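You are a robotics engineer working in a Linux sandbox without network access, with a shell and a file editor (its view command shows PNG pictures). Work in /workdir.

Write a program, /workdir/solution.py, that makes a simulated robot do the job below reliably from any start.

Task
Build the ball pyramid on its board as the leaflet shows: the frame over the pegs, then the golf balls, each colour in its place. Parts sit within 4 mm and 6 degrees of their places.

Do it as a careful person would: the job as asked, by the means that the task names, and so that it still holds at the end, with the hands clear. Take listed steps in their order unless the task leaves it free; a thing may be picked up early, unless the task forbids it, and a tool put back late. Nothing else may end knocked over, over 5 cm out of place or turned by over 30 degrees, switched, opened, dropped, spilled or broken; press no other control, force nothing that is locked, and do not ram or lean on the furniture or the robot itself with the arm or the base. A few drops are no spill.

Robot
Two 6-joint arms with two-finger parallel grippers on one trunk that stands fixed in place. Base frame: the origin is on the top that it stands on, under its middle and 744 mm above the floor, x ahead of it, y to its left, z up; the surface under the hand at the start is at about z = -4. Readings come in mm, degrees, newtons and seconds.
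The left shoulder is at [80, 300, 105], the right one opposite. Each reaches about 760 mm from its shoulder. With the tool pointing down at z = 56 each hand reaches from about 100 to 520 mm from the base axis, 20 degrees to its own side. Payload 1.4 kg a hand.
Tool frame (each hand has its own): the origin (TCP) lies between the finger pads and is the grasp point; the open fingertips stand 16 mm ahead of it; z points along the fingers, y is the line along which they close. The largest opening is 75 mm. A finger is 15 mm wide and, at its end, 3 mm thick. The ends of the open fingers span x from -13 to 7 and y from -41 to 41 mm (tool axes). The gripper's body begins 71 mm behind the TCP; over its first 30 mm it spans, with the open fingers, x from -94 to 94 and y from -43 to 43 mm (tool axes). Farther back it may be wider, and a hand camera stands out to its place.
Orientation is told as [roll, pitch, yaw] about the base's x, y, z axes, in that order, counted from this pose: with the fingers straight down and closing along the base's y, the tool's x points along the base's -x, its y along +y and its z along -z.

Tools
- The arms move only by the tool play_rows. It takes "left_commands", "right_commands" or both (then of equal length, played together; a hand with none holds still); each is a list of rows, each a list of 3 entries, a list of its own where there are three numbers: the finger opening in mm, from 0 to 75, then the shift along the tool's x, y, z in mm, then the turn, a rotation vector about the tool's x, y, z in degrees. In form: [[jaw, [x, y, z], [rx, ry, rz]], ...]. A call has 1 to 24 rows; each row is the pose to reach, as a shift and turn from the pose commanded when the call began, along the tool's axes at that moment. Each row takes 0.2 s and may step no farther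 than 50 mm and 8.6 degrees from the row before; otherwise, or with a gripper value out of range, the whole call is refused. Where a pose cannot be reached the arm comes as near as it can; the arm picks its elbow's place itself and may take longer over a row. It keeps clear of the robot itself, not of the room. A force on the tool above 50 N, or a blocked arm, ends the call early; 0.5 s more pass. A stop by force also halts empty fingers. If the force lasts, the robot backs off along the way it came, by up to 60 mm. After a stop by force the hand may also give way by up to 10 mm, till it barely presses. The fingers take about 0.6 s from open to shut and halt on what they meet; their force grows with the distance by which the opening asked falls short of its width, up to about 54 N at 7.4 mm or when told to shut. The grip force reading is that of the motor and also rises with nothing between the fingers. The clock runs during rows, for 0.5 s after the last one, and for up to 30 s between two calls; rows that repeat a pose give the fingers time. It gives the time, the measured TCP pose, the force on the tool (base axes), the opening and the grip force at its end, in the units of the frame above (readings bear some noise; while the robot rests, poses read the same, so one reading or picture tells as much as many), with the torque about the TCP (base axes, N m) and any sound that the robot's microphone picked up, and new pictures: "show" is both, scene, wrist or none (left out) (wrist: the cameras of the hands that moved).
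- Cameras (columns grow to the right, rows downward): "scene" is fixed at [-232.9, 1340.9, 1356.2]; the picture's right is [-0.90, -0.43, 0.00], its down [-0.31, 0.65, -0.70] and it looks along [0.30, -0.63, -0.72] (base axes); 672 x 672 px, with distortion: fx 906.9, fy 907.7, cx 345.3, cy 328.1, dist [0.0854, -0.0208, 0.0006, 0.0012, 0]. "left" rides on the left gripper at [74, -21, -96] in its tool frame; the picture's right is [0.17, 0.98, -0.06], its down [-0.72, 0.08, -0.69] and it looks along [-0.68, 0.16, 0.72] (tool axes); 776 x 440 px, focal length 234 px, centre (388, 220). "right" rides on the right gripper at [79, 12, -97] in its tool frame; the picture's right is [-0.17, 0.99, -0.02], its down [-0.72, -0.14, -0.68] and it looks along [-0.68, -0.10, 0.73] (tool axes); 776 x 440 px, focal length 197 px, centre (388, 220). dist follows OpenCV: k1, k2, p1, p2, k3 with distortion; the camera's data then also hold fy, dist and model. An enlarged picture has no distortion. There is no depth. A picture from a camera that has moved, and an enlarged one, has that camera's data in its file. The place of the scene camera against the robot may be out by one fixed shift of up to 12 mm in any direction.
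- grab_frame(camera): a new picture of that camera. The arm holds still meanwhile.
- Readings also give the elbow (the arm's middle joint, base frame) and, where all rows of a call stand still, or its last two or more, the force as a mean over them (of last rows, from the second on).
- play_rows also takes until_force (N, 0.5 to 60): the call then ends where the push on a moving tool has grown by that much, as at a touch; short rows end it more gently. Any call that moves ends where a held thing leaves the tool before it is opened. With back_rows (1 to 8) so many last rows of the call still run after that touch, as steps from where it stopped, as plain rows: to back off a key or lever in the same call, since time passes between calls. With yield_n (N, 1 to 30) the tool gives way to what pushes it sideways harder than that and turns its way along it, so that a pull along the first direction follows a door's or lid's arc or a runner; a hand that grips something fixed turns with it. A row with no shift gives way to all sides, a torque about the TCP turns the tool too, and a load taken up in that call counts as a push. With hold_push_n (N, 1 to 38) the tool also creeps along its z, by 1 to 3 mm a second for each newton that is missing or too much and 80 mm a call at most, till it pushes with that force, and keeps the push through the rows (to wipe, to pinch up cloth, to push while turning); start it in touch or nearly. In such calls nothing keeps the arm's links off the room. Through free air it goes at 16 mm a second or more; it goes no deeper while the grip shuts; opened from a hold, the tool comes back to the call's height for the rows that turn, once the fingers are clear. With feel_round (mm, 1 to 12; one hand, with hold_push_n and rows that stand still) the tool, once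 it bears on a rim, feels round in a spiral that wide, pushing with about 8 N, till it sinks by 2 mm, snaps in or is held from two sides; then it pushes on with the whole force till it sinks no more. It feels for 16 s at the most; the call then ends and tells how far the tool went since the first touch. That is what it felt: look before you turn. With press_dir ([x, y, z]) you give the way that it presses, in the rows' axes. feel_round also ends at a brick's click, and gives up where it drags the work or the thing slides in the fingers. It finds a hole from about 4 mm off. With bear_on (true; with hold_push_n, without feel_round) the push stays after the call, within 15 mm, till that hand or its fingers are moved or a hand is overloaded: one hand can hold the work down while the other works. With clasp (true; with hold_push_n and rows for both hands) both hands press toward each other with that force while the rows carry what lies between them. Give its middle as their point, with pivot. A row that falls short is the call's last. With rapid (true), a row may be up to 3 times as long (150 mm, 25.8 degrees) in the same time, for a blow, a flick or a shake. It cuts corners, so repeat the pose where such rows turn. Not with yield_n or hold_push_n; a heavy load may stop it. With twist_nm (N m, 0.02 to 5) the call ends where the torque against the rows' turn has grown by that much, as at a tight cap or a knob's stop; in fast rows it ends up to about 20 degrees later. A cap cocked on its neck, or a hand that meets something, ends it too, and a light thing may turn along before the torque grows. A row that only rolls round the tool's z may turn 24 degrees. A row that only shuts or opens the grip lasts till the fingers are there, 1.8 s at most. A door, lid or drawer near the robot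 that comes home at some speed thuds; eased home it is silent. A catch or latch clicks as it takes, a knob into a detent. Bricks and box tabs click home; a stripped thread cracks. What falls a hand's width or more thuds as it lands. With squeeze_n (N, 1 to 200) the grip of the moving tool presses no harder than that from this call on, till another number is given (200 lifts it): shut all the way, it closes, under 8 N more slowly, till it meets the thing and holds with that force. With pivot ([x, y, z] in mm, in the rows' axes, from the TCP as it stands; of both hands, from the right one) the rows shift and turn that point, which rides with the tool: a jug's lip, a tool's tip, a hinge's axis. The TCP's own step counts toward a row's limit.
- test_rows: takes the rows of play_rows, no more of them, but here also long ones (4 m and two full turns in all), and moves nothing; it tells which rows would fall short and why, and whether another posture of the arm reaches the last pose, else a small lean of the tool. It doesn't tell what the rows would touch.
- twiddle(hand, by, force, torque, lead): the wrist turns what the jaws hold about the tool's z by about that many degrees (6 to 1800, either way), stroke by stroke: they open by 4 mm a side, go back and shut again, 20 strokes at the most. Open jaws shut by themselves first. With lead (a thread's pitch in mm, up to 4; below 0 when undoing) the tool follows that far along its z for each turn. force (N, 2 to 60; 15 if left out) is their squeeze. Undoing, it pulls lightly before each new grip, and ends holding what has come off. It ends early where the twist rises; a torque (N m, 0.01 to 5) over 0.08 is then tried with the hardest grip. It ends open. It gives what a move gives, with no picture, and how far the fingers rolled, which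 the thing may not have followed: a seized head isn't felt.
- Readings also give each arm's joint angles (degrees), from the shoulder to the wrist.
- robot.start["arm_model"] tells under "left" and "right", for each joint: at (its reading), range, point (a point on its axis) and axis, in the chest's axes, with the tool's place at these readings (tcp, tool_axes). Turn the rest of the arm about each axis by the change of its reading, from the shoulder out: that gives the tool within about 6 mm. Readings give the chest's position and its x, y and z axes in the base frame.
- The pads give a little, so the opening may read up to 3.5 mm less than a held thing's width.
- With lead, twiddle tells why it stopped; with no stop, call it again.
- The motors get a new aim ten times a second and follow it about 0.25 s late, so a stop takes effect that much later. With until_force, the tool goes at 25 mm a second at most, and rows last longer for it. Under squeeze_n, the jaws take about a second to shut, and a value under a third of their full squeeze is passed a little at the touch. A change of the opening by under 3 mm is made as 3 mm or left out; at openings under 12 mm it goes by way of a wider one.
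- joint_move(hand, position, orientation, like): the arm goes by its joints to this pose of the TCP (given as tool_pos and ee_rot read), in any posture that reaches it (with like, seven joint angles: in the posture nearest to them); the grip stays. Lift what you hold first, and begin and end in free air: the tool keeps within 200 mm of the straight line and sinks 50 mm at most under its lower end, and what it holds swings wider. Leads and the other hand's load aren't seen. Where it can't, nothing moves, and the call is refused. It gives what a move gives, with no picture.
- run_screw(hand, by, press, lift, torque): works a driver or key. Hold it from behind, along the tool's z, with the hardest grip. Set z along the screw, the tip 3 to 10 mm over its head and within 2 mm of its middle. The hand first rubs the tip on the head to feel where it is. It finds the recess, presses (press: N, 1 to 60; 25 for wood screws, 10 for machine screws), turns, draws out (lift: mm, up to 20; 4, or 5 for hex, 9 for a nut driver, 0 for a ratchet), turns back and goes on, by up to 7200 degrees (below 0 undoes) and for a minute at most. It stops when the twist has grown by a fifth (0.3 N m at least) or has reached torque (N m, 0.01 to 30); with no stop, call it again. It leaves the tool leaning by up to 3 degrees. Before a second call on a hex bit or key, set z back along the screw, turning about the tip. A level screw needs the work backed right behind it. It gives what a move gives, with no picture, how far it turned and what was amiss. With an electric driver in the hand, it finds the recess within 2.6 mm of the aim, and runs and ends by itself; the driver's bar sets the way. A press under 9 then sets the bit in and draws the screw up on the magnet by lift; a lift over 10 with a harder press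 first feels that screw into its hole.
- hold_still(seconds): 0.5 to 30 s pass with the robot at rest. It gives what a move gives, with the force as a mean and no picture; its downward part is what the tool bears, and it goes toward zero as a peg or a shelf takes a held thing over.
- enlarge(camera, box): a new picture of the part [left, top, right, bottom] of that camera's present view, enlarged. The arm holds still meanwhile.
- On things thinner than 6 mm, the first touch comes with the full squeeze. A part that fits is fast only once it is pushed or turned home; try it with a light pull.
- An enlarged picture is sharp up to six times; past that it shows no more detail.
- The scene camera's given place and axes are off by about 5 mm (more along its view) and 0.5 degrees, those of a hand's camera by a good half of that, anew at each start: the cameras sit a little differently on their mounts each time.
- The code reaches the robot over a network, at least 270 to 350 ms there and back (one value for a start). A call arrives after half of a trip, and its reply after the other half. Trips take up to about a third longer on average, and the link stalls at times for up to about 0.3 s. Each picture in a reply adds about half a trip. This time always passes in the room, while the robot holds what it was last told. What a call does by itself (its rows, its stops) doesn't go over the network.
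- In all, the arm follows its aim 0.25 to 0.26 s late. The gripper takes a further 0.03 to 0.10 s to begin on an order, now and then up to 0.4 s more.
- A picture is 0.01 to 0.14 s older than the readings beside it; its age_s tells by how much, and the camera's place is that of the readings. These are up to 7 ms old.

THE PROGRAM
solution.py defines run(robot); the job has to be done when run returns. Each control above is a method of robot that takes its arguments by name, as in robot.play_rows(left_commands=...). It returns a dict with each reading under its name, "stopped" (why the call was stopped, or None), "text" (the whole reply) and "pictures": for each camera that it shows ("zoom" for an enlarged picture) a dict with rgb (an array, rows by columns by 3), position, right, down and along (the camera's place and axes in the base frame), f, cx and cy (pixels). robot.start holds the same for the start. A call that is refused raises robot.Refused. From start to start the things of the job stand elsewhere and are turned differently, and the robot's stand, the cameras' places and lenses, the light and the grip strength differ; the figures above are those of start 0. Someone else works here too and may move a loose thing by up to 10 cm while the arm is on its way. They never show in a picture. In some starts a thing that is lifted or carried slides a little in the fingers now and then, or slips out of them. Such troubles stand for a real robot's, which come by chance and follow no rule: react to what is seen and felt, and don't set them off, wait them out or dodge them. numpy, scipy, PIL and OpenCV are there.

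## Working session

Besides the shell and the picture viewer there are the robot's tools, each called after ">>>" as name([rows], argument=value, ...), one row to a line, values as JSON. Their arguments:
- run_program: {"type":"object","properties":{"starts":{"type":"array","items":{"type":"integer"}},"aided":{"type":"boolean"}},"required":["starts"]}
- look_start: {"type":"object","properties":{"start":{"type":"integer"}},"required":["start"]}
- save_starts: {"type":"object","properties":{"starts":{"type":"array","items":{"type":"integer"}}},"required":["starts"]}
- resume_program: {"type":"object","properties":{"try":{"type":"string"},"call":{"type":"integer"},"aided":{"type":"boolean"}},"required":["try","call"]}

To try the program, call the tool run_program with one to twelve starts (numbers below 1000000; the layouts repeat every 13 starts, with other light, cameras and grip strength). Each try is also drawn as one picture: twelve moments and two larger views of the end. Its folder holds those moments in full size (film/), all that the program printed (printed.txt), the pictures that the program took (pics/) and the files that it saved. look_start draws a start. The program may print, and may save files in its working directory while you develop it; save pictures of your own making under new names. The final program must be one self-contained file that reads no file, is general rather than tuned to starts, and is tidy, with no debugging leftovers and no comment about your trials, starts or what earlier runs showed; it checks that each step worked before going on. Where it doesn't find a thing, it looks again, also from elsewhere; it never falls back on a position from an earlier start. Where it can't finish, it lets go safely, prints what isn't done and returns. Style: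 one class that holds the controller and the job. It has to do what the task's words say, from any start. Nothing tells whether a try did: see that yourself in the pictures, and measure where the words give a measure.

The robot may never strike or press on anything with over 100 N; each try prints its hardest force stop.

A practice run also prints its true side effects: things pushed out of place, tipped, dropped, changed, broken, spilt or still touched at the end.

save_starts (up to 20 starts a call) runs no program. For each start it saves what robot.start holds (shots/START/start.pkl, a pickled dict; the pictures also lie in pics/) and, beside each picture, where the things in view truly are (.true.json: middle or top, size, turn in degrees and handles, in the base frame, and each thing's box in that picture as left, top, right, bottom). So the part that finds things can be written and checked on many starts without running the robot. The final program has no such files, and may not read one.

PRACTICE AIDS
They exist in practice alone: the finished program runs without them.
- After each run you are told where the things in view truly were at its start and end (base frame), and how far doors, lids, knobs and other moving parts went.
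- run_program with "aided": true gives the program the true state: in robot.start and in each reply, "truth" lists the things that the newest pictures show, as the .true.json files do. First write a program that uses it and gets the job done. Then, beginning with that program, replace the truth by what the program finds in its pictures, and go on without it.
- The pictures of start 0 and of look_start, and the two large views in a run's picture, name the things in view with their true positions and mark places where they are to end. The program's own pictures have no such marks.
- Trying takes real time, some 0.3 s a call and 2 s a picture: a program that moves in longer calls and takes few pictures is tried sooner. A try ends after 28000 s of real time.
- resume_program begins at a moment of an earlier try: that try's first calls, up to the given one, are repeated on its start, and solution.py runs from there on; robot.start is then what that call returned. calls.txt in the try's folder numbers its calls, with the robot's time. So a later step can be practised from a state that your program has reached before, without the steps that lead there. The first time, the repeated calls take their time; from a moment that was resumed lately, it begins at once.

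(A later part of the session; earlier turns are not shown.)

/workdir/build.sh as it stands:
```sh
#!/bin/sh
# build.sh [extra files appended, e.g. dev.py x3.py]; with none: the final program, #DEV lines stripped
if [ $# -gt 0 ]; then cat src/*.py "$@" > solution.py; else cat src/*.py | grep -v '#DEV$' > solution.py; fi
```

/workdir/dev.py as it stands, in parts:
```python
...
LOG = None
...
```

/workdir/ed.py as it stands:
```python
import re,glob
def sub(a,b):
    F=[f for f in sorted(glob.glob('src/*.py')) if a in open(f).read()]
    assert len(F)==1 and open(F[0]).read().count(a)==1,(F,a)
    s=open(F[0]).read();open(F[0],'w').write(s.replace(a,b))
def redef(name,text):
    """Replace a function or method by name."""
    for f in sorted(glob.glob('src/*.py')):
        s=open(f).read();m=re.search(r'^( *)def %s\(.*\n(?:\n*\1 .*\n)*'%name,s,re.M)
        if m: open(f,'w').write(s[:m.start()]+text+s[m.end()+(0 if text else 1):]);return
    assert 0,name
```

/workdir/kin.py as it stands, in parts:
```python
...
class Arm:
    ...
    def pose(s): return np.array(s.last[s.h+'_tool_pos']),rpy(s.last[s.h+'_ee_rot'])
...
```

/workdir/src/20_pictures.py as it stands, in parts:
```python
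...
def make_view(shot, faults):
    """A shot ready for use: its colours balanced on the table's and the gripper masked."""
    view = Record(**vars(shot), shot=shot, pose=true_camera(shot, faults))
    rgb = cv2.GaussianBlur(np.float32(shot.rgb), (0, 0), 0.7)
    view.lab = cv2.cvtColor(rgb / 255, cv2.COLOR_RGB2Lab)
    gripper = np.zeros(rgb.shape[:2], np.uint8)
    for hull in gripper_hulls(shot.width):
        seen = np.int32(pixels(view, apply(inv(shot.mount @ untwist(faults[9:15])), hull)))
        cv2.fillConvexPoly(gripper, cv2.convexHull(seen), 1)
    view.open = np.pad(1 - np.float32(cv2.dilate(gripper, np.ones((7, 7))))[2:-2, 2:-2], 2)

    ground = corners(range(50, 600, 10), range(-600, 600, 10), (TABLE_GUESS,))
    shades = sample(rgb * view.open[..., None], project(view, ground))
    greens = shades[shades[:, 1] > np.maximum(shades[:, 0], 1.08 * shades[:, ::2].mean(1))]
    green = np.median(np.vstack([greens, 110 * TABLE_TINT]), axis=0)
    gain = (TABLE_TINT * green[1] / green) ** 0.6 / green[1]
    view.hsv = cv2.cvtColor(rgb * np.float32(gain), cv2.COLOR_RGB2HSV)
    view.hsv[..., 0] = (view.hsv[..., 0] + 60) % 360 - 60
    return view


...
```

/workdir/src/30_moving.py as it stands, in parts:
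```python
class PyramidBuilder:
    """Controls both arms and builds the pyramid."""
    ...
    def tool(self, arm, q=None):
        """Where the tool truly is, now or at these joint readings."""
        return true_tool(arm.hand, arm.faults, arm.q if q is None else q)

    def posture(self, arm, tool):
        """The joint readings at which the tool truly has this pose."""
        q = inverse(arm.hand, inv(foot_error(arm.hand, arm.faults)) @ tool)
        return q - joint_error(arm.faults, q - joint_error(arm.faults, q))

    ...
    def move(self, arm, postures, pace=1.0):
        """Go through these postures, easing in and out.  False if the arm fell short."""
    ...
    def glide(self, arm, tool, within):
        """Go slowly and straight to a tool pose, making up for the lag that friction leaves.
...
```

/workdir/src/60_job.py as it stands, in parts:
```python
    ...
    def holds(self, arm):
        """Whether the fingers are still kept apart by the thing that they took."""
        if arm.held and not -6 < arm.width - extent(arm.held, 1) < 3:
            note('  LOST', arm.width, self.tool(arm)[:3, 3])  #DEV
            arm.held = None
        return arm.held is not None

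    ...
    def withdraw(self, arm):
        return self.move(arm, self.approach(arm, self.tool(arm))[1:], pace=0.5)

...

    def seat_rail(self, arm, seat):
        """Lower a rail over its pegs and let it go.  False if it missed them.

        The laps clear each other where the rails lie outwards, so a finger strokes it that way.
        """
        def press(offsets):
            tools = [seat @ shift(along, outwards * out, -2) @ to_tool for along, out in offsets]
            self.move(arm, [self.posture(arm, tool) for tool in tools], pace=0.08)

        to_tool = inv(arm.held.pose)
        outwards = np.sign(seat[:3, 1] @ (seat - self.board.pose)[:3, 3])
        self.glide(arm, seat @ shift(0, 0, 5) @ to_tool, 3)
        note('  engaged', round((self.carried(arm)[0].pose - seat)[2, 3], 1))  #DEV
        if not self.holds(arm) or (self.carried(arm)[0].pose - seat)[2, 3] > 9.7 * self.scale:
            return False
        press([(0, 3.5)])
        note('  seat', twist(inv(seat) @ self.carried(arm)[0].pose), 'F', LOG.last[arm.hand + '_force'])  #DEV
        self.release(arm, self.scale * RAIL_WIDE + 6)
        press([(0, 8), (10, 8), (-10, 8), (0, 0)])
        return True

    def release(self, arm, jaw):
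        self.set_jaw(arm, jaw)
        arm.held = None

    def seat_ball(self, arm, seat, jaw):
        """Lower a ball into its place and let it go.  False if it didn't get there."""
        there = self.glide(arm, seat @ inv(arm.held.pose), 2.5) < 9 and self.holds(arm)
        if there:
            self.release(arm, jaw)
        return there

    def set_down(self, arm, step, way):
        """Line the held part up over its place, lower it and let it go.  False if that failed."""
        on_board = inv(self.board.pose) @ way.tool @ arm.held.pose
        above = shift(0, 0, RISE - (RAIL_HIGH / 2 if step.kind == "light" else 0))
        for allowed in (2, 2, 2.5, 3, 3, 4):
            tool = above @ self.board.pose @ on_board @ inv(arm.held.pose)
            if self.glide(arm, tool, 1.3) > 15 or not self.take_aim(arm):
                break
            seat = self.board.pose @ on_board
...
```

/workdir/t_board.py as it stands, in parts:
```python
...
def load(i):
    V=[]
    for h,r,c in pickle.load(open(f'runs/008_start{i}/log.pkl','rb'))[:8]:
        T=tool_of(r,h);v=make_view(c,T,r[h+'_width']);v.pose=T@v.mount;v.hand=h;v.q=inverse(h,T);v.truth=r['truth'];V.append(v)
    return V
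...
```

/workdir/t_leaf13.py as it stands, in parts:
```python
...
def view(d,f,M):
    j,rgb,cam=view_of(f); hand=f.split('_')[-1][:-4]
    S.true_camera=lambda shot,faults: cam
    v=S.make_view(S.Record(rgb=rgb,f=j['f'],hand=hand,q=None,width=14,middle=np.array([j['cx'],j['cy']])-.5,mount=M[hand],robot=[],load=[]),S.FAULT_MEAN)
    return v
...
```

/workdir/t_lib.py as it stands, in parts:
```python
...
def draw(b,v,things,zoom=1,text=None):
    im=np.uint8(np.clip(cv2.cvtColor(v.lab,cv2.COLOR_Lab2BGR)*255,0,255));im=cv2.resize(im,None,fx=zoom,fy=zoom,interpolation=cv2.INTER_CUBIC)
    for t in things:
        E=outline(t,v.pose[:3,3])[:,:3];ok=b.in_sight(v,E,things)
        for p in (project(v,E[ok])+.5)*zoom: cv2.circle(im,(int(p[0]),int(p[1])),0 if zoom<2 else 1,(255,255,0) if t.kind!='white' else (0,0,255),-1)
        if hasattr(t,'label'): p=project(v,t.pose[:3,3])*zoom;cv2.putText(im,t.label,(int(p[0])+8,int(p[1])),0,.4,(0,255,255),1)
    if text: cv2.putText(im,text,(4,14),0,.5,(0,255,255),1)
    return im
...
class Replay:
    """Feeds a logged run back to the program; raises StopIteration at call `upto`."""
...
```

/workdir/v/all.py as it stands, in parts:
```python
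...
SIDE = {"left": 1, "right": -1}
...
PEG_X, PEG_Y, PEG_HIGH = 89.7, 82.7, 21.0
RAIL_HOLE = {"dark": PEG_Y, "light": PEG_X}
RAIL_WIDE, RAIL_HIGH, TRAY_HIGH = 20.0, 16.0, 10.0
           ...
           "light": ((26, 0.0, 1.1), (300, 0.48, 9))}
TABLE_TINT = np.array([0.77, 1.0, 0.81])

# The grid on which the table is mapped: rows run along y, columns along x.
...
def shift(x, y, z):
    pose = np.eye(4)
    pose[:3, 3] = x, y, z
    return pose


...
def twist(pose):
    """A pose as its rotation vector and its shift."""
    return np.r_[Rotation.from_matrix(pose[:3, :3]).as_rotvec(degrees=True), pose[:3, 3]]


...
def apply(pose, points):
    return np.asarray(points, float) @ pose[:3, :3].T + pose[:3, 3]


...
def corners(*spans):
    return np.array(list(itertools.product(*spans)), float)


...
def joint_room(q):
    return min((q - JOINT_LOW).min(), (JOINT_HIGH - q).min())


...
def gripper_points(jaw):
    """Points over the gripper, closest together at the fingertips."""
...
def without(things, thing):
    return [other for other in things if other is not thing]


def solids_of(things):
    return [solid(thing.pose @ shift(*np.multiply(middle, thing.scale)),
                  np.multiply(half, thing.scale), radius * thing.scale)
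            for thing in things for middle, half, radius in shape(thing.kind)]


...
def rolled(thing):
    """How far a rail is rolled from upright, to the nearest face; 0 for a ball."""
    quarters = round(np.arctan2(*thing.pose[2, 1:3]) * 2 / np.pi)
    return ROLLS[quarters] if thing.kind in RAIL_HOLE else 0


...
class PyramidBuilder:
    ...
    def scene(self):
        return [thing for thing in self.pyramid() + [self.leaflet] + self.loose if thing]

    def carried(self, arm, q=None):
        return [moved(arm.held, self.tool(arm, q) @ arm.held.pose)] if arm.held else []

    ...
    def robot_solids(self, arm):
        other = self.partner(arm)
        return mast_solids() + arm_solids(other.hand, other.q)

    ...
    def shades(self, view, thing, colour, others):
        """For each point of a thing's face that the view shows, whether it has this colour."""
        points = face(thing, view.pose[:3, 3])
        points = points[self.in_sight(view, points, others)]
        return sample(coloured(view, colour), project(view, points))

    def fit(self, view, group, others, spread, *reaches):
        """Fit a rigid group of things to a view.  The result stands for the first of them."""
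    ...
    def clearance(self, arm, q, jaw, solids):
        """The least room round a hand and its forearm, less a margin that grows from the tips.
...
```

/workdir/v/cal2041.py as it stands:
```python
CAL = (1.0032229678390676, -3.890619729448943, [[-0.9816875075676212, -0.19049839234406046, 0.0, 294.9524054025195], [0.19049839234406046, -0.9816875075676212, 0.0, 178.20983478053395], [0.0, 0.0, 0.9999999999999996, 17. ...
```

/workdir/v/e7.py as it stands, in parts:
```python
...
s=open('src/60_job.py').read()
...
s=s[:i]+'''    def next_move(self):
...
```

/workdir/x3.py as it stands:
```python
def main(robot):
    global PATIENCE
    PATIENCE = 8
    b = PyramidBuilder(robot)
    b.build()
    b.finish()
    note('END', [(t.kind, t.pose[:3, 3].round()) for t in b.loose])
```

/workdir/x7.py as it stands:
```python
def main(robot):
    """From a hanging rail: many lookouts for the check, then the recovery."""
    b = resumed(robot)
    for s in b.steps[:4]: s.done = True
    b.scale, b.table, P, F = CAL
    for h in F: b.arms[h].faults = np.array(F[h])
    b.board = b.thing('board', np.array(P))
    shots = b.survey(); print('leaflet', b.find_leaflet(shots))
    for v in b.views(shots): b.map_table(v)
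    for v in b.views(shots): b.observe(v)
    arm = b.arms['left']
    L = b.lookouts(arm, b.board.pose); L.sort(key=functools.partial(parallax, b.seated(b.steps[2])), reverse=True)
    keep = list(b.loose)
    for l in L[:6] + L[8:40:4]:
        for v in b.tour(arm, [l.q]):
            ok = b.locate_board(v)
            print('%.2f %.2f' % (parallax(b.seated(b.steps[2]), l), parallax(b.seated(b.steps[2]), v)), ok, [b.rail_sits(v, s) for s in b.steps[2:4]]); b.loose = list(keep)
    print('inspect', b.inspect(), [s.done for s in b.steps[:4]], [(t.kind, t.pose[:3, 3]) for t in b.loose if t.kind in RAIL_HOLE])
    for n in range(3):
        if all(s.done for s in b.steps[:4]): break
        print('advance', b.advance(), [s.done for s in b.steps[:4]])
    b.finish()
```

>>> resume_program(try="021_start2041", call=178, aided=true)

```text
start 2041: the program ran to its end; ended at 738 s after 86 calls; force stops 0; side effects: none; picture: runs/027_start2041/film.png
truly, at the start (base frame, mm): pyramid board middle [297.0, 189.0, 16.0], turned 169.0 degrees; dark rail middle [469.0, 142.0, 4.0], turned -84.0 degrees; light rail middle [345.0, 0.0, 4.0], turned 1.0 degrees; dark rail middle [311.0, -52.0, 4.0], turned 170.0 degrees; light rail middle [292.0, 371.0, 4.0], turned 160.0 degrees; orange golf ball middle [566.0, 547.0, 17.0], turned -34.0 degrees; white golf ball middle [179.0, -296.0, 17.0], turned -164.0 degrees; orange golf ball middle [494.0, 323.0, 17.0], turned 51.0 degrees; white golf ball middle [250.0, -288.0, 17.0], turned -90.0 degrees; white golf ball middle [368.0, 518.0, 22.0], turned 167.0 degrees; white golf ball middle [260.0, -199.0, 22.0], turned -177.0 degrees; orange golf ball middle [227.0, 660.0, 17.0], turned 69.0 degrees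; white golf ball middle [268.0, -124.0, 22.0], turned -33.0 degrees; orange golf ball middle [520.0, -112.0, 17.0], turned 112.0 degrees; yellow golf ball middle [500.0, 639.0, 17.0], turned -20.0 degrees; yellow golf ball middle [133.0, -62.0, 17.0], turned 30.0 degrees
truly, at the end (base frame, mm): pyramid board middle [296.0, 189.0, 16.0], turned 169.0 degrees; dark rail middle [206.0, 195.0, 25.0], turned 79.0 degrees; light rail middle [278.0, 96.0, 30.0], turned -11.0 degrees; dark rail middle [383.0, 161.0, 25.0], turned 79.0 degrees; light rail middle [310.0, 260.0, 26.0], turned 169.0 degrees; orange golf ball middle [566.0, 547.0, 17.0], turned -34.0 degrees; white golf ball middle [179.0, -296.0, 17.0], turned -164.0 degrees; orange golf ball middle [494.0, 323.0, 17.0], turned 51.0 degrees; white golf ball middle [368.0, 518.0, 22.0], turned 167.0 degrees; orange golf ball middle [227.0, 660.0, 17.0], turned 69.0 degrees; white golf ball middle [268.0, -124.0, 22.0], turned -33.0 degrees; orange golf ball middle [520.0, -112.0, 17.0], turned 112.0 degrees; yellow golf ball middle [500.0, 639.0, 17.0], turned -20.0 degrees; yellow golf ball middle [133.0, -62.0, 17.0], turned 30.0 degrees; yellow golf ball middle [318.0, 662.0, 17.0], turned 162.0 degrees; yellow golf ball middle [516.0, -203.0, 17.0], turned -10.0 degrees
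leaflet True
0.76 0.75 True [np.False_, None]
0.73 0.72 True [np.False_, None]
0.70 0.69 True [np.False_, np.True_]
0.73 0.57 True [np.False_, np.True_]
0.66 0.66 True [np.False_, np.True_]
0.66 0.66 True [np.False_, None]
0.56 0.54 True [np.False_, np.True_]
0.52 0.51 True [np.False_, None]
0.45 0.45 True [None, None]
0.40 0.40 True [None, None]
0.36 0.46 True [np.False_, np.True_]
0.34 0.34 True [None, None]
0.32 0.32 True [None, np.True_]
0.28 0.29 True [None, None]
inspect True [True, True, np.False_, np.True_] [('light', array([279.36,  98.01,  31.09]))]
advance True [True, True, np.False_, np.True_]
advance False [True, True, np.False_, np.True_]
advance False [True, True, np.False_, np.True_]
Not in place: light rail, white ball, white ball, white ball, white ball, white ball, orange ball, orange ball, orange ball, orange ball, yellow ball, yellow ball, yellow ball, yellow ball, pink ball
```

```bash
cd /workdir && grep -v "  board " runs/027_start2041/notes.txt | tail -32 | cut -c1-220
```

```text
[41 622s]   rail light par 0.66 178 [0.52 0.91 0.8  0.45 0.63 0.39 0.37 0.39 0.29] [-0.1 -0.1  4.1]
[43 628s]   rail light par 0.54 181 [0.87 0.96 0.49 0.73 0.73 0.35 0.43 0.45 0.27] [-0.5 -0.5  4.9]
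[43 628s]   rail light par 0.83 170 [0.94 0.51 0.38 0.52 0.47 0.3  0.42 0.29 0.27] [-0.8  0.8  1.1]
[45 633s]   rail light par 0.51 179 [0.58 0.95 0.87 0.52 0.92 0.85 0.37 0.43 0.23] [-0.9 -1.3  4.6]
[51 650s]   rail light par 0.46 181 [0.85 0.98 0.5  0.42 0.82 0.26 0.36 0.4  0.26] [-0.2 -0.6  5.9]
[51 650s]   rail light par 0.68 169 [0.92 0.45 0.31 0.56 0.32 0.31 0.4  0.26 0.41] [-0.9  0.8  2.1]
[55 657s]   rail light par 0.72 175 [0.91 0.47 0.37 0.53 0.46 0.4  0.45 0.37 0.27] [-0.6  0.4  1.4]
[59 669s]   rail light par 0.96 127 [0.72 0.93 0.53 0.37 0.58 0.3  0.31 0.47 0.26] [-1.8 -2.1  3.4]
[59 669s]   JUDGED light False [-1.8 -2.1  3.4]
[62 679s]   rail light par 0.65 156 [0.93 0.4  0.35 0.51 0.48 0.34 0.49 0.37 0.41] [-0.9  0.2  0.8]
[62 679s] STEP ('light', 'left', array([279.36,  98.01,  31.09]), 0, array([279.36,  96.86,  25.31]), 1.8)
[64 685s]   hover light seen True [277.43  95.64  30.48] 0 moved [-1.93 -2.37 -0.61] sup 0.99 204 truth [ 0.6  0.4 -0.5]
[65 689s]    glide [-0.15 -1.43  1.87] -0.08 F [-0.1, 0.1, 1.8]
[66 690s]   rise [ 0.36 -0.31  0.05] sup 0.91 0.98 201
[67 692s]    glide [-0.83 -0.67  1.91] 0.02 F [2.0, -2.1, 0.2]
[68 694s]   width 18.8 20.1 [-1.25  0.59  1.73]
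[71 698s]   load [ 0.02  0.62 -0.01  1.91 -0.19 -1.36] 0.81 0.81 110 [-0.4  0.1 -1.1]
[71 698s]   way 1.2 [-42.27   7.49  97.57  73.8    0.42  30.46] drop 2
[72 701s]    glide [ 0.1  -2.2   2.46] 0.25 F [0.1, 0.6, 1.4]
[73 702s]    glide [-1.24 -0.88  0.65] 0.16 F [0.5, -1.4, 0.0]
[74 704s]    glide [-0.53 -0.36  0.47] -0.28 F [-0.5, -0.2, -0.8]
[75 705s]   load [ 0.02 -0.23  0.33  0.55  1.32 -0.54] 0.95 0.95 109 [-1.  -0.7 -0. ]
[75 705s]   off [-0.99 -0.01 18.79] [-1.13 -0.75 19.95]
[76 707s]    glide [-0.62 -0.55  2.67] -0.22 F [1.0, -0.5, 1.2]
[76 707s]   engaged 7.9
[77 708s]   seat [ 0.04 -0.32  0.04 -0.55 -1.27  7.49] F [-1.3, 3.2, 4.2]
[81 718s]   placed True truth [-0.6  0.4  3.9]
[83 725s]   rail light par 0.89 177 [0.68 0.89 0.82 0.52 0.6  0.25 0.33 0.27 0.28] [-1.4 -1.5  4. ]
[83 725s]   JUDGED light False [-1.4 -1.5  4. ]
[85 733s]   rail light par 0.67 126 [0.9  0.36 0.35 0.51 0.36 0.37 0.51 0.37 0.48] [-0.2  1.   0.7]
[85 733s] STEP None
[85 733s] STEP None
```

```bash
cd /workdir && cat > t_rep27.py <<'EOF'
exec(open('t_lib.py').read())
exec(open('v/cal2041.py').read()); exec(open('x7.py').read())
Replay.grab_frame=Replay.play_rows
def resumed(robot):
    global B
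    robot.start = dict(robot.start, pictures={h: robot.grab_frame(camera=h)['pictures'][h] for h in SIDE})
    B=PyramidBuilder(robot); return B
d='runs/027_start2041'
print(len(glob.glob(d+'/pics/*left.png')),sum('left' in r['pictures'] for _,_,r in pickle.load(open(d+'/log.pkl','rb'))))
R=Replay(d)
def note(*a):
    if R.n>=81: print(R.n,*a,'| loose',[(t.kind,t.pose[:3,3],rolled(t),round(t.overall,2)) for t in B.loose if t.kind in RAIL_HOLE or norm((t.pose-B.board.pose)[:2,3])<160])
    if a[0]=='STEP' and R.n>=85: 
        for t in B.loose+[B.board,B.leaflet]: t.shot=None
        B.robot=None;B.offsets=None;pickle.dump(vars(B),open('v/b27.pkl','wb')); raise SystemExit
main(R)
EOF
time ./py t_rep27.py | tail -12 | cut -c1-330
```

```text
0.32 0.32 True [None, np.True_]
0.28 0.29 True [None, None]
inspect True [True, True, np.False_, np.True_] [('light', array([279.36,  98.01,  31.09]))]
81   board [-0.02 -0.06 -0.07  1.11  1.69  0.49] sup 0.88 893 | loose []
81   placed True truth None | loose []
83   board [ 0.06  0.15 -0.03 -0.54 -1.97 -0.17] sup 0.84 972 | loose []
83   rail light par 0.89 177 [0.68 0.89 0.82 0.52 0.6  0.25 0.33 0.27 0.28] None | loose []
83   JUDGED light False None | loose [('light', array([278.87,  97.3 ,  30.78]), 0, np.float64(0.89))]
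85   board [-0.04  0.    0.03  0.57  1.52 -0.7 ] sup 0.94 618 | loose [('light', array([278.87,  97.3 ,  30.78]), 0, np.float64(0.89))]
85   rail light par 0.67 126 [0.9  0.36 0.35 0.51 0.36 0.37 0.51 0.37 0.48] None | loose [('light', array([278.87,  97.3 ,  30.78]), 0, np.float64(0.89))]
advance True [True, True, np.False_, np.True_]
85 STEP None | loose []
real	0m23.861s
user	0m25.370s
sys	0m0.428s
```

```bash
cd /workdir && cat > t_rep27b.py <<'EOF'
src=open('t_rep27.py').read().replace('main(R)\n','')
exec(src)
g=PyramidBuilder.gone;c=PyramidBuilder.enter
def gone(b,v,t):
    r=g(b,v,t)
    if t.kind=='light' and R.n>=83:
        o=without(b.scene(),t);print('gone?',R.n,r,b.shades(v,t,'table',o).sum(),len(b.shades(v,t,'table',o)),b.fit(v,[t],o,(0.05, 0.05, 1, 4, 4, 1), 4).overall)
        cv2.imwrite('v/a.png',draw(b,v,b.scene(),2))
    return r
def enter(b,s,l=None):
    if R.n>=83 and s.kind=='light': print('enter',R.n,s.pose[:3,3],s.overall,rolled(s))
    c(b,s,l)
PyramidBuilder.gone=gone;PyramidBuilder.enter=enter
main(R)
EOF
./py t_rep27b.py | tail -12 | cut -c1-200
```

```text
81   board [-0.02 -0.06 -0.07  1.11  1.69  0.49] sup 0.88 893 | loose []
81   placed True truth None | loose []
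83   board [ 0.06  0.15 -0.03 -0.54 -1.97 -0.17] sup 0.84 972 | loose []
83   rail light par 0.89 177 [0.68 0.89 0.82 0.52 0.6  0.25 0.33 0.27 0.28] None | loose []
enter 83 [278.87  97.3   30.78] 0.8854166666666666 0
83   JUDGED light False None | loose [('light', array([278.87,  97.3 ,  30.78]), 0, np.float64(0.89))]
gone? 83 False 81.0 81 0.8911917098445595
85   board [-0.04  0.    0.03  0.57  1.52 -0.7 ] sup 0.94 618 | loose [('light', array([278.87,  97.3 ,  30.78]), 0, np.float64(0.89))]
85   rail light par 0.67 126 [0.9  0.36 0.35 0.51 0.36 0.37 0.51 0.37 0.48] None | loose [('light', array([278.87,  97.3 ,  30.78]), 0, np.float64(0.89))]
gone? 85 True 28.618164 81 0.45454545454545453
advance True [True, True, np.False_, np.True_]
85 STEP None | loose []
```

View /workdir/v/a.png

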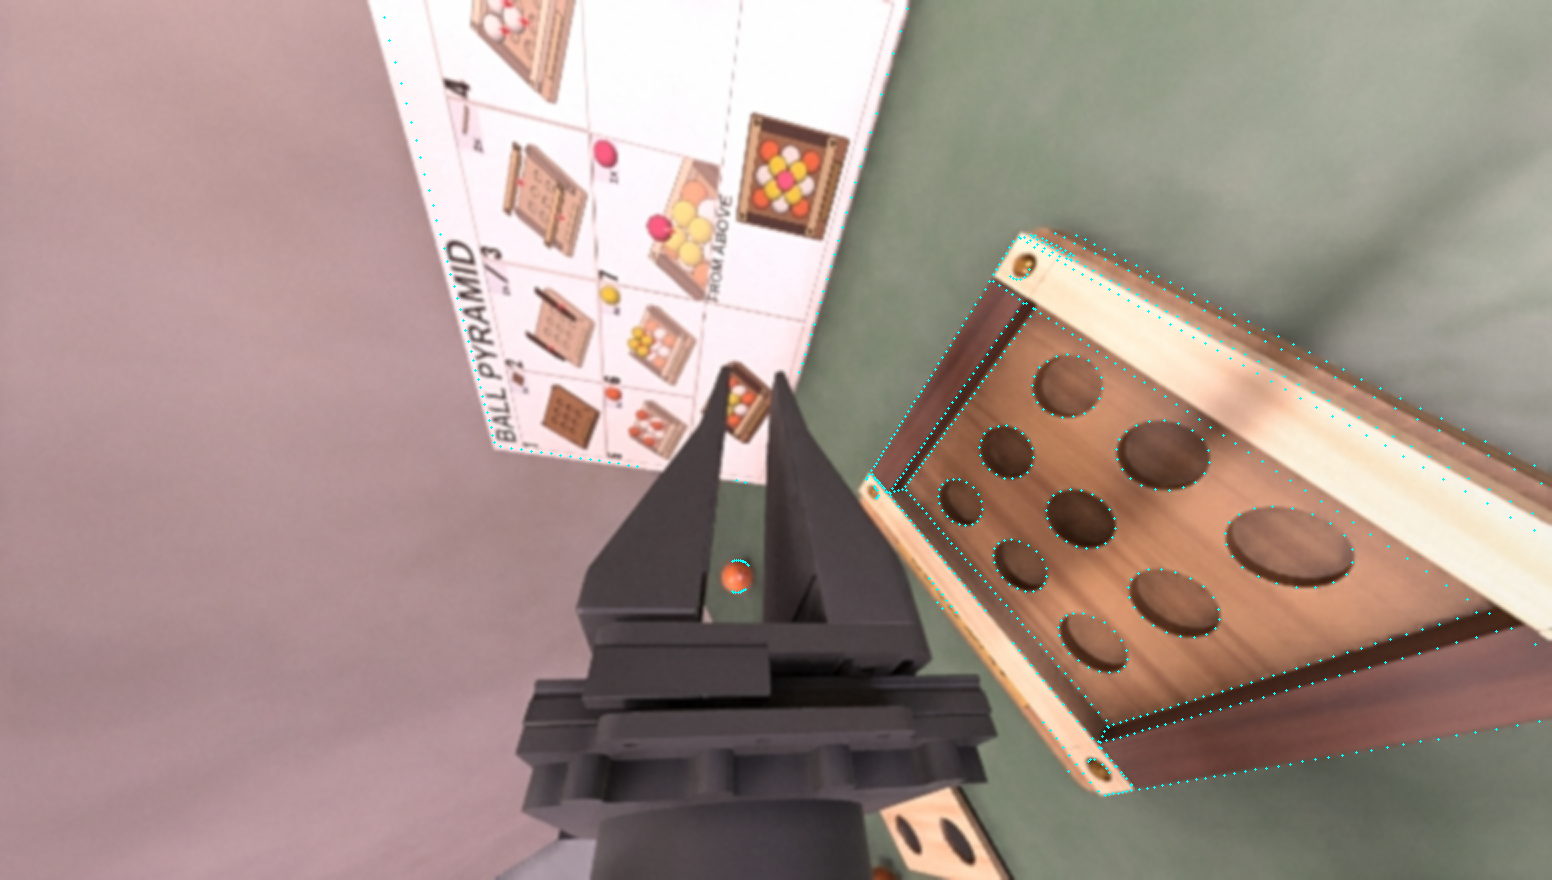

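```bash
cd /workdir && python3 - <<'EOF'
import cv2,glob,numpy as np
f=sorted(glob.glob('runs/027_start2041/pics/*left.png'))[-1];im=cv2.GaussianBlur(np.float32(cv2.imread(f)[...,::-1]),(0,0),.7)
for x,y in ((560,160),(660,215),(700,235),(740,262),(680,230),(600,60),(300,100)): print((x,y),im[y,x].round())
f=sorted(glob.glob('runs/027_start2041/pics/*left.png'))[-2];im=cv2.GaussianBlur(np.float32(cv2.imread(f)[...,::-1]),(0,0),.7)
m=(im[...,1]>225)&(im[...,2]<im[...,1]-10);print(np.percentile(im[m],[5,25,50,75,95],axis=0).round())
EOF
head -3 runs/027_start2041/calls.txt; tail -12 runs/027_start2041/calls.txt
cat > x6.py <<'EOF'
def main(robot):
    b = resumed(robot)
    b.scale, b.table, P, F = CAL
    for h in F: b.arms[h].faults = np.array(F[h])
    arm = b.arms['left']; T = b.tool(arm); R = np.array(P)[:3, :3]; arm.jaw = 0
    def rails(): return [(t['centre'], t.get('tilt')) for t in LOG.last.get('truth') or [] if 'light' in t['name'] or 'board' in t['name']][:2]
    def press(O):
        b.move(arm, [b.posture(arm, shift(*R @ np.subtract((*o, -2), (0, 3.5, -2))) @ T) for o in O], pace=0.08)
        robot.grab_frame(camera='left'); print(O, (inv(P) @ b.tool(arm))[:3, 3], arm.width, rails())
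    print('tcp on board', (inv(P) @ T)[:3, 3], arm.width, rails())
    press([(8, 3.5), (-8, 3.5), (8, 3.5), (0, 3.5)])
    b.release(arm, 26)
    press([(0, 8), (10, 8), (-10, 8), (0, 0)])
    b.withdraw(arm)
EOF
./build.sh dev.py v/cal2041.py x6.py
```

```text
(560, 160) [255. 242. 217.]
(660, 215) [252. 226. 196.]
(700, 235) [250. 235. 209.]
(740, 262) [247. 234. 208.]
(680, 230) [250. 230. 201.]
(600, 60) [158. 162. 146.]
(300, 100) [255. 248. 253.]
[[243. 226. 141.]
 [253. 231. 195.]
 [254. 238. 204.]
 [255. 249. 217.]
 [255. 254. 233.]]
1 3.1 s play_rows
2 7.2 s play_rows
3 11.2 s play_rows
253 704.6 s play_rows
254 706.6 s play_rows
255 708.3 s play_rows
256 710.4 s play_rows
257 714.6 s play_rows
258 716.7 s play_rows
259 717.8 s play_rows
260 723.6 s play_rows
261 724.7 s play_rows
262 731.9 s play_rows
263 732.9 s play_rows
264 737.9 s play_rows
```

>>> resume_program(try="021_start2041", call=174, aided=true)

```text
start 2041: the program ran to its end; ended at 526 s after 8 calls; force stops 0; side effects: none; picture: runs/028_start2041/film.png
truly, at the start (base frame, mm): pyramid board middle [297.0, 189.0, 16.0], turned 169.0 degrees; dark rail middle [469.0, 142.0, 4.0], turned -84.0 degrees; light rail middle [345.0, 0.0, 4.0], turned 1.0 degrees; dark rail middle [311.0, -52.0, 4.0], turned 170.0 degrees; light rail middle [292.0, 371.0, 4.0], turned 160.0 degrees; orange golf ball middle [566.0, 547.0, 17.0], turned -34.0 degrees; white golf ball middle [179.0, -296.0, 17.0], turned -164.0 degrees; orange golf ball middle [494.0, 323.0, 17.0], turned 51.0 degrees; white golf ball middle [250.0, -288.0, 17.0], turned -90.0 degrees; white golf ball middle [368.0, 518.0, 22.0], turned 167.0 degrees; white golf ball middle [260.0, -199.0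, 22.0], turned -177.0 degrees; orange golf ball middle [227.0, 660.0, 17.0], turned 69.0 degrees; white golf ball middle [268.0, -124.0, 22.0], turned -33.0 degrees; orange golf ball middle [520.0, -112.0, 17.0], turned 112.0 degrees; yellow golf ball middle [500.0, 639.0, 17.0], turned -20.0 degrees; yellow golf ball middle [133.0, -62.0, 17.0], turned 30.0 degrees
truly, at the end (base frame, mm): pyramid board middle [296.0, 189.0, 16.0], turned 169.0 degrees; dark rail middle [206.0, 195.0, 25.0], turned 79.0 degrees; light rail middle [279.0, 96.0, 26.0], turned -11.0 degrees; dark rail middle [383.0, 161.0, 25.0], turned 79.0 degrees; light rail middle [310.0, 260.0, 26.0], turned 169.0 degrees; orange golf ball middle [566.0, 547.0, 17.0], turned -34.0 degrees; white golf ball middle [179.0, -296.0, 17.0], turned -164.0 degrees; orange golf ball middle [494.0, 323.0, 17.0], turned 51.0 degrees; white golf ball middle [250.0, -288.0, 17.0], turned -90.0 degrees; white golf ball middle [368.0, 518.0, 22.0], turned 167.0 degrees; white golf ball middle [260.0, -199.0, 22.0], turned -177.0 degrees; orange golf ball middle [227.0, 660.0, 17.0], turned 69.0 degrees; white golf ball middle [268.0, -124.0, 22.0], turned -33.0 degrees; orange golf ball middle [520.0, -112.0, 17.0], turned 112.0 degrees; yellow golf ball middle [500.0, 639.0, 17.0], turned -20.0 degrees; yellow golf ball middle [133.0, -62.0, 17.0], turned 30.0 degrees
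tcp on board [26.93 84.1  26.9 ] 18.8 [([296.0, 189.0, 16.0], 0), ([279.0, 96.0, 30.0], 2)]
[(8, 3.5), (-8, 3.5), (8, 3.5), (0, 3.5)] [26.34 83.86 26.06] 18.8 [([296.0, 189.0, 16.0], 0), ([279.0, 96.0, 30.0], 3)]
[(0, 8), (10, 8), (-10, 8), (0, 0)] [26.08 84.68 20.95] 25.7 [([296.0, 189.0, 16.0], 0), ([279.0, 96.0, 26.0], 0)]
```

```bash
cd /workdir && cat > e13.py <<'EOF'
from ed import *
sub('''    view.hsv = cv2.cvtColor(rgb * np.float32(gain), cv2.COLOR_RGB2HSV)
''','''    balanced = rgb * np.float32(gain)
    balanced = np.where(rgb > BURNT_OUT, balanced.max(axis=2, keepdims=True), balanced)
    view.hsv = cv2.cvtColor(balanced, cv2.COLOR_RGB2HSV)
''')
sub('''TABLE_TINT = np.array([0.77, 1.0, 0.81])
''','''TABLE_TINT, BURNT_OUT = np.array([0.77, 1.0, 0.81]), 243
''')
redef('seat_rail','''    def seat_rail(self, arm, seat):
        """Lower a rail over its pegs and let it go.  False if it missed them.

        The laps clear each other where all rails lie outwards, so a finger strokes it that way;
        if it has caught on a lap, right into the corners.
        """
        def height():
            return (self.carried(arm)[0].pose - seat)[2, 3]

        to_tool = inv(arm.held.pose)
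        outwards = np.sign(seat[:3, 1] @ (seat - self.board.pose)[:3, 3])
        self.glide(arm, seat @ shift(0, 0, 5) @ to_tool, 3)
        note('  engaged', round(height(), 1))  #DEV
        if not self.holds(arm) or height() > 9.7 * self.scale:
            return False
        pressed, pushed = seat @ shift(0, 3.5 * outwards, -2), seat @ shift(0, 8 * outwards, -1)
        self.move(arm, [self.posture(arm, pressed @ to_tool)], pace=0.08)
        note('  seat', twist(inv(seat) @ self.carried(arm)[0].pose), 'F', LOG.last[arm.hand + '_force'])  #DEV
        caught = arm.held.kind == "light" and height() > 3
        strokes = [self.stroke(arm, pushed, side, caught) for side in (1, -1)]
        self.release(arm, self.scale * RAIL_WIDE + 6)
        for tool in [pushed @ to_tool] + strokes:
            self.glide(arm, tool, np.inf)
            note('  stroke', (inv(seat) @ tool @ inv(to_tool))[:3, 3], (inv(seat) @ self.tool(arm))[:3, 3] - to_tool[:3, 3])  #DEV
        self.glide(arm, seat @ to_tool, 2.5)
        return True

    def stroke(self, arm, rail, side, long):
        """The tool's pose a little along the held rail, or in the corner if the way is clear."""
        to_tool, jaw = inv(arm.held.pose), self.scale * RAIL_WIDE + 6
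        fingers = apply(to_tool, gripper_points(round(jaw)))
        ahead = (side * fingers[fingers[:, 2] < RAIL_HIGH / 2 + 2, 0]).max()
        corner = self.scale * (PEG_X - RAIL_WIDE / 2) - ahead
        tools = [rail @ shift(side * along, 0, 0) @ to_tool
                 for along in np.linspace(8, corner + 5, 12)]
        solids = solids_of(self.loose + [self.leaflet]) + self.robot_solids(arm)
        postures = (self.posture(arm, tool) for tool in tools)
        rooms = (min(joint_room(q), self.clearance(arm, q, jaw, solids)) for q in postures)
        return tools[-1] if long and min(rooms) > 1 else tools[0]
''')
EOF
./py e13.py; python3 - <<'EOF'
s=open('x7.py').read()
a=s.index("    L = b.lookouts");e=s.index("    print('inspect'")
open('x7.py','w').write(s[:a]+s[e:])
EOF
./build.sh dev.py v/cal2041.py x7.py; cat t_scene.py | head -40
```

```text
"""Replay the listing of things on logged runs."""
from t_lib import *
import os,re
from multiprocessing import Pool
def f(d):
    b,V=load_cal(d);last=int(re.search(r'\[(\d+) .*scene',open(d+'/notes.txt').read())[1])
    shots=[V.shot(n) for n in V.calls if n<=last][-22:]
    ok=b.find_leaflet(shots[:10]),b.find_leaflet(shots)
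    for v in b.views(shots): b.map_table(v)
    for v in b.views(shots): b.observe(v)
    s=''.join(sorted(t.kind[0] for t in b.loose))
    print(d,ok,round(b.leaflet.support,2),s,'' if s=='ddlloooopwwwwwyyyy' else '<<<',flush=True)
D=[d for d in sorted(glob.glob(sys.argv[1])) if os.path.exists(d+'/cal.pkl') and os.path.exists(d+'/log.pkl')]
with Pool(2) as p: p.map(f,D,1)
```

>>> resume_program(try="021_start2041", call=178, aided=true)

```text
start 2041: the program ran to its end; ended at 669 s after 60 calls; force stops 0; side effects: none; picture: runs/029_start2041/film.png
truly, at the start (base frame, mm): pyramid board middle [297.0, 189.0, 16.0], turned 169.0 degrees; dark rail middle [469.0, 142.0, 4.0], turned -84.0 degrees; light rail middle [345.0, 0.0, 4.0], turned 1.0 degrees; dark rail middle [311.0, -52.0, 4.0], turned 170.0 degrees; light rail middle [292.0, 371.0, 4.0], turned 160.0 degrees; orange golf ball middle [566.0, 547.0, 17.0], turned -34.0 degrees; white golf ball middle [179.0, -296.0, 17.0], turned -164.0 degrees; orange golf ball middle [494.0, 323.0, 17.0], turned 51.0 degrees; white golf ball middle [250.0, -288.0, 17.0], turned -90.0 degrees; white golf ball middle [368.0, 518.0, 22.0], turned 167.0 degrees; white golf ball middle [260.0, -199.0, 22.0], turned -177.0 degrees; orange golf ball middle [227.0, 660.0, 17.0], turned 69.0 degrees; white golf ball middle [268.0, -124.0, 22.0], turned -33.0 degrees; orange golf ball middle [520.0, -112.0, 17.0], turned 112.0 degrees; yellow golf ball middle [500.0, 639.0, 17.0], turned -20.0 degrees; yellow golf ball middle [133.0, -62.0, 17.0], turned 30.0 degrees
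truly, at the end (base frame, mm): pyramid board middle [296.0, 188.0, 16.0], turned 169.0 degrees; dark rail middle [206.0, 195.0, 25.0], turned 79.0 degrees; light rail middle [278.0, 96.0, 26.0], turned -11.0 degrees; dark rail middle [383.0, 161.0, 25.0], turned 79.0 degrees; light rail middle [310.0, 259.0, 26.0], turned 169.0 degrees; orange golf ball middle [566.0, 547.0, 17.0], turned -34.0 degrees; white golf ball middle [179.0, -296.0, 17.0], turned -164.0 degrees; orange golf ball middle [494.0, 323.0, 17.0], turned 51.0 degrees; white golf ball middle [368.0, 518.0, 22.0], turned 167.0 degrees; orange golf ball middle [227.0, 660.0, 17.0], turned 69.0 degrees; white golf ball middle [268.0, -124.0, 22.0], turned -33.0 degrees; orange golf ball middle [520.0, -112.0, 17.0], turned 112.0 degrees; yellow golf ball middle [500.0, 639.0, 17.0], turned -20.0 degrees; yellow golf ball middle [133.0, -62.0, 17.0], turned 30.0 degrees; yellow golf ball middle [318.0, 662.0, 17.0], turned 162.0 degrees; yellow golf ball middle [516.0, -203.0, 17.0], turned -10.0 degrees
leaflet True
inspect True [True, True, np.False_, np.True_] [('light', array([279.03,  96.66,  29.41]))]
advance True [True, True, np.True_, np.True_]
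Not in place: white ball, white ball, white ball, white ball, white ball, orange ball, orange ball, orange ball, orange ball, yellow ball, yellow ball, yellow ball, yellow ball, pink ball
```

```bash
cd /workdir && tail -32 runs/029_start2041/notes.txt | cut -c1-170
```

```text
[33 609s]   rail light par 0.82 167 [0.89 0.45 0.25 0.55 0.24 0.19 0.32 0.19 0.45] [-0.4 -0.4  1. ]
[33 609s] STEP ('light', 'left', array([279.03,  96.66,  29.41]), 0, array([279.06,  97.43,  25.01]), 1.8)
[35 614s]   hover light seen True [277.31  95.51  30.55] 0 moved [-1.72 -1.14  1.14] sup 0.99 205 truth [ 0.7  0.5 -0.5]
[36 618s]    glide [-0.94 -1.87  1.31] -0.0 F [1.5, -0.8, 0.8]
[37 619s]   rise [0.25 0.15 0.28] sup 0.93 0.97 202
[38 621s]    glide [-0.68 -2.08  2.47] -0.11 F [-0.3, -0.1, 0.7]
[39 622s]   width 18.8 20.1 [-0.93  0.03  2.21]
[42 627s]   load [ 0.02 -0.52  0.02  1.99 -0.   -1.3 ] 0.78 0.78 110 [-1.2  0.1 -2.2]
[42 627s]   board [ 0.   -0.03 -0.02 -0.56  0.94  0.81] sup 0.87 714
[42 627s]   way 1.1 [-41.76   8.65  96.82  74.38  -0.15  30.14] drop 0
[43 630s]    glide [ 0.01 -1.67  2.15] 0.06 F [-0.4, -0.3, 0.7]
[44 631s]    glide [-0.08 -0.28  0.98] 0.07 F [-1.1, 0.5, -0.8]
[45 632s]   load [ 0.02  0.94  0.25 -0.09  0.99 -1.43] 0.93 0.93 110 [-1.5 -0.2 -0.4]
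[45 632s]   board [-0.01 -0.08  0.1  -0.28 -0.65  0.05] sup 0.83 661
[45 632s]   off [-0.55 -0.14 19.76] [-0.44  0.54 17.38]
[46 634s]    glide [ 0.04 -1.08  1.5 ] 0.31 F [-0.2, 0.2, 0.7]
[46 634s]   engaged 6.4
[47 636s]   seat [ 0.24  0.04  0.21 -0.04 -1.49  1.88] F [0.4, 1.2, 0.8]
[49 639s]    glide [0.39 2.89 0.95] 0.11 F [0.4, 0.9, 0.8]
[49 639s]   stroke [ 0. -8. -1.] [-0.16 -5.09 -0.05]
[50 640s]    glide [-5.72  3.77  1.39] -0.18 F [-1.3, 2.6, -0.5]
[50 640s]   stroke [ 8. -8. -1.] [ 1.67 -5.37  0.37]
[51 642s]    glide [3.64 2.21 1.21] 0.11 F [2.2, -0.4, 0.8]
[51 642s]   stroke [-8. -8. -1.] [-4.84 -5.14  0.21]
[52 644s]    glide [-0.29 -2.37  2.52] -0.1 F [-1.7, 1.6, -0.2]
[53 645s]    glide [-0.09 -2.07  1.26] -0.2 F [1.9, -1.1, 1.5]
[55 648s]   board [-0.06  0.05 -0.29  1.03  1.98  0.68] sup 0.87 960
[55 648s]   placed True truth [-0.2  0.7 -0.4]
[57 656s]   board [ 0.13  0.03  0.16 -0.81 -2.01  0.26] sup 0.91 818
[57 656s]   rail light par 0.96 124 [0.96 0.63 0.43 0.46 0.29 0.24 0.38 0.32 0.26] [-1.6 -1.1 -0.9]
[59 664s]   board [-0.16  0.06 -0.25  0.52  2.07 -0.97] sup 0.95 754
[59 664s]   rail light par 1.02 163 [0.98 0.41 0.38 0.46 0.31 0.25 0.34 0.27 0.43] [-0.5  1.   0.1]
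```

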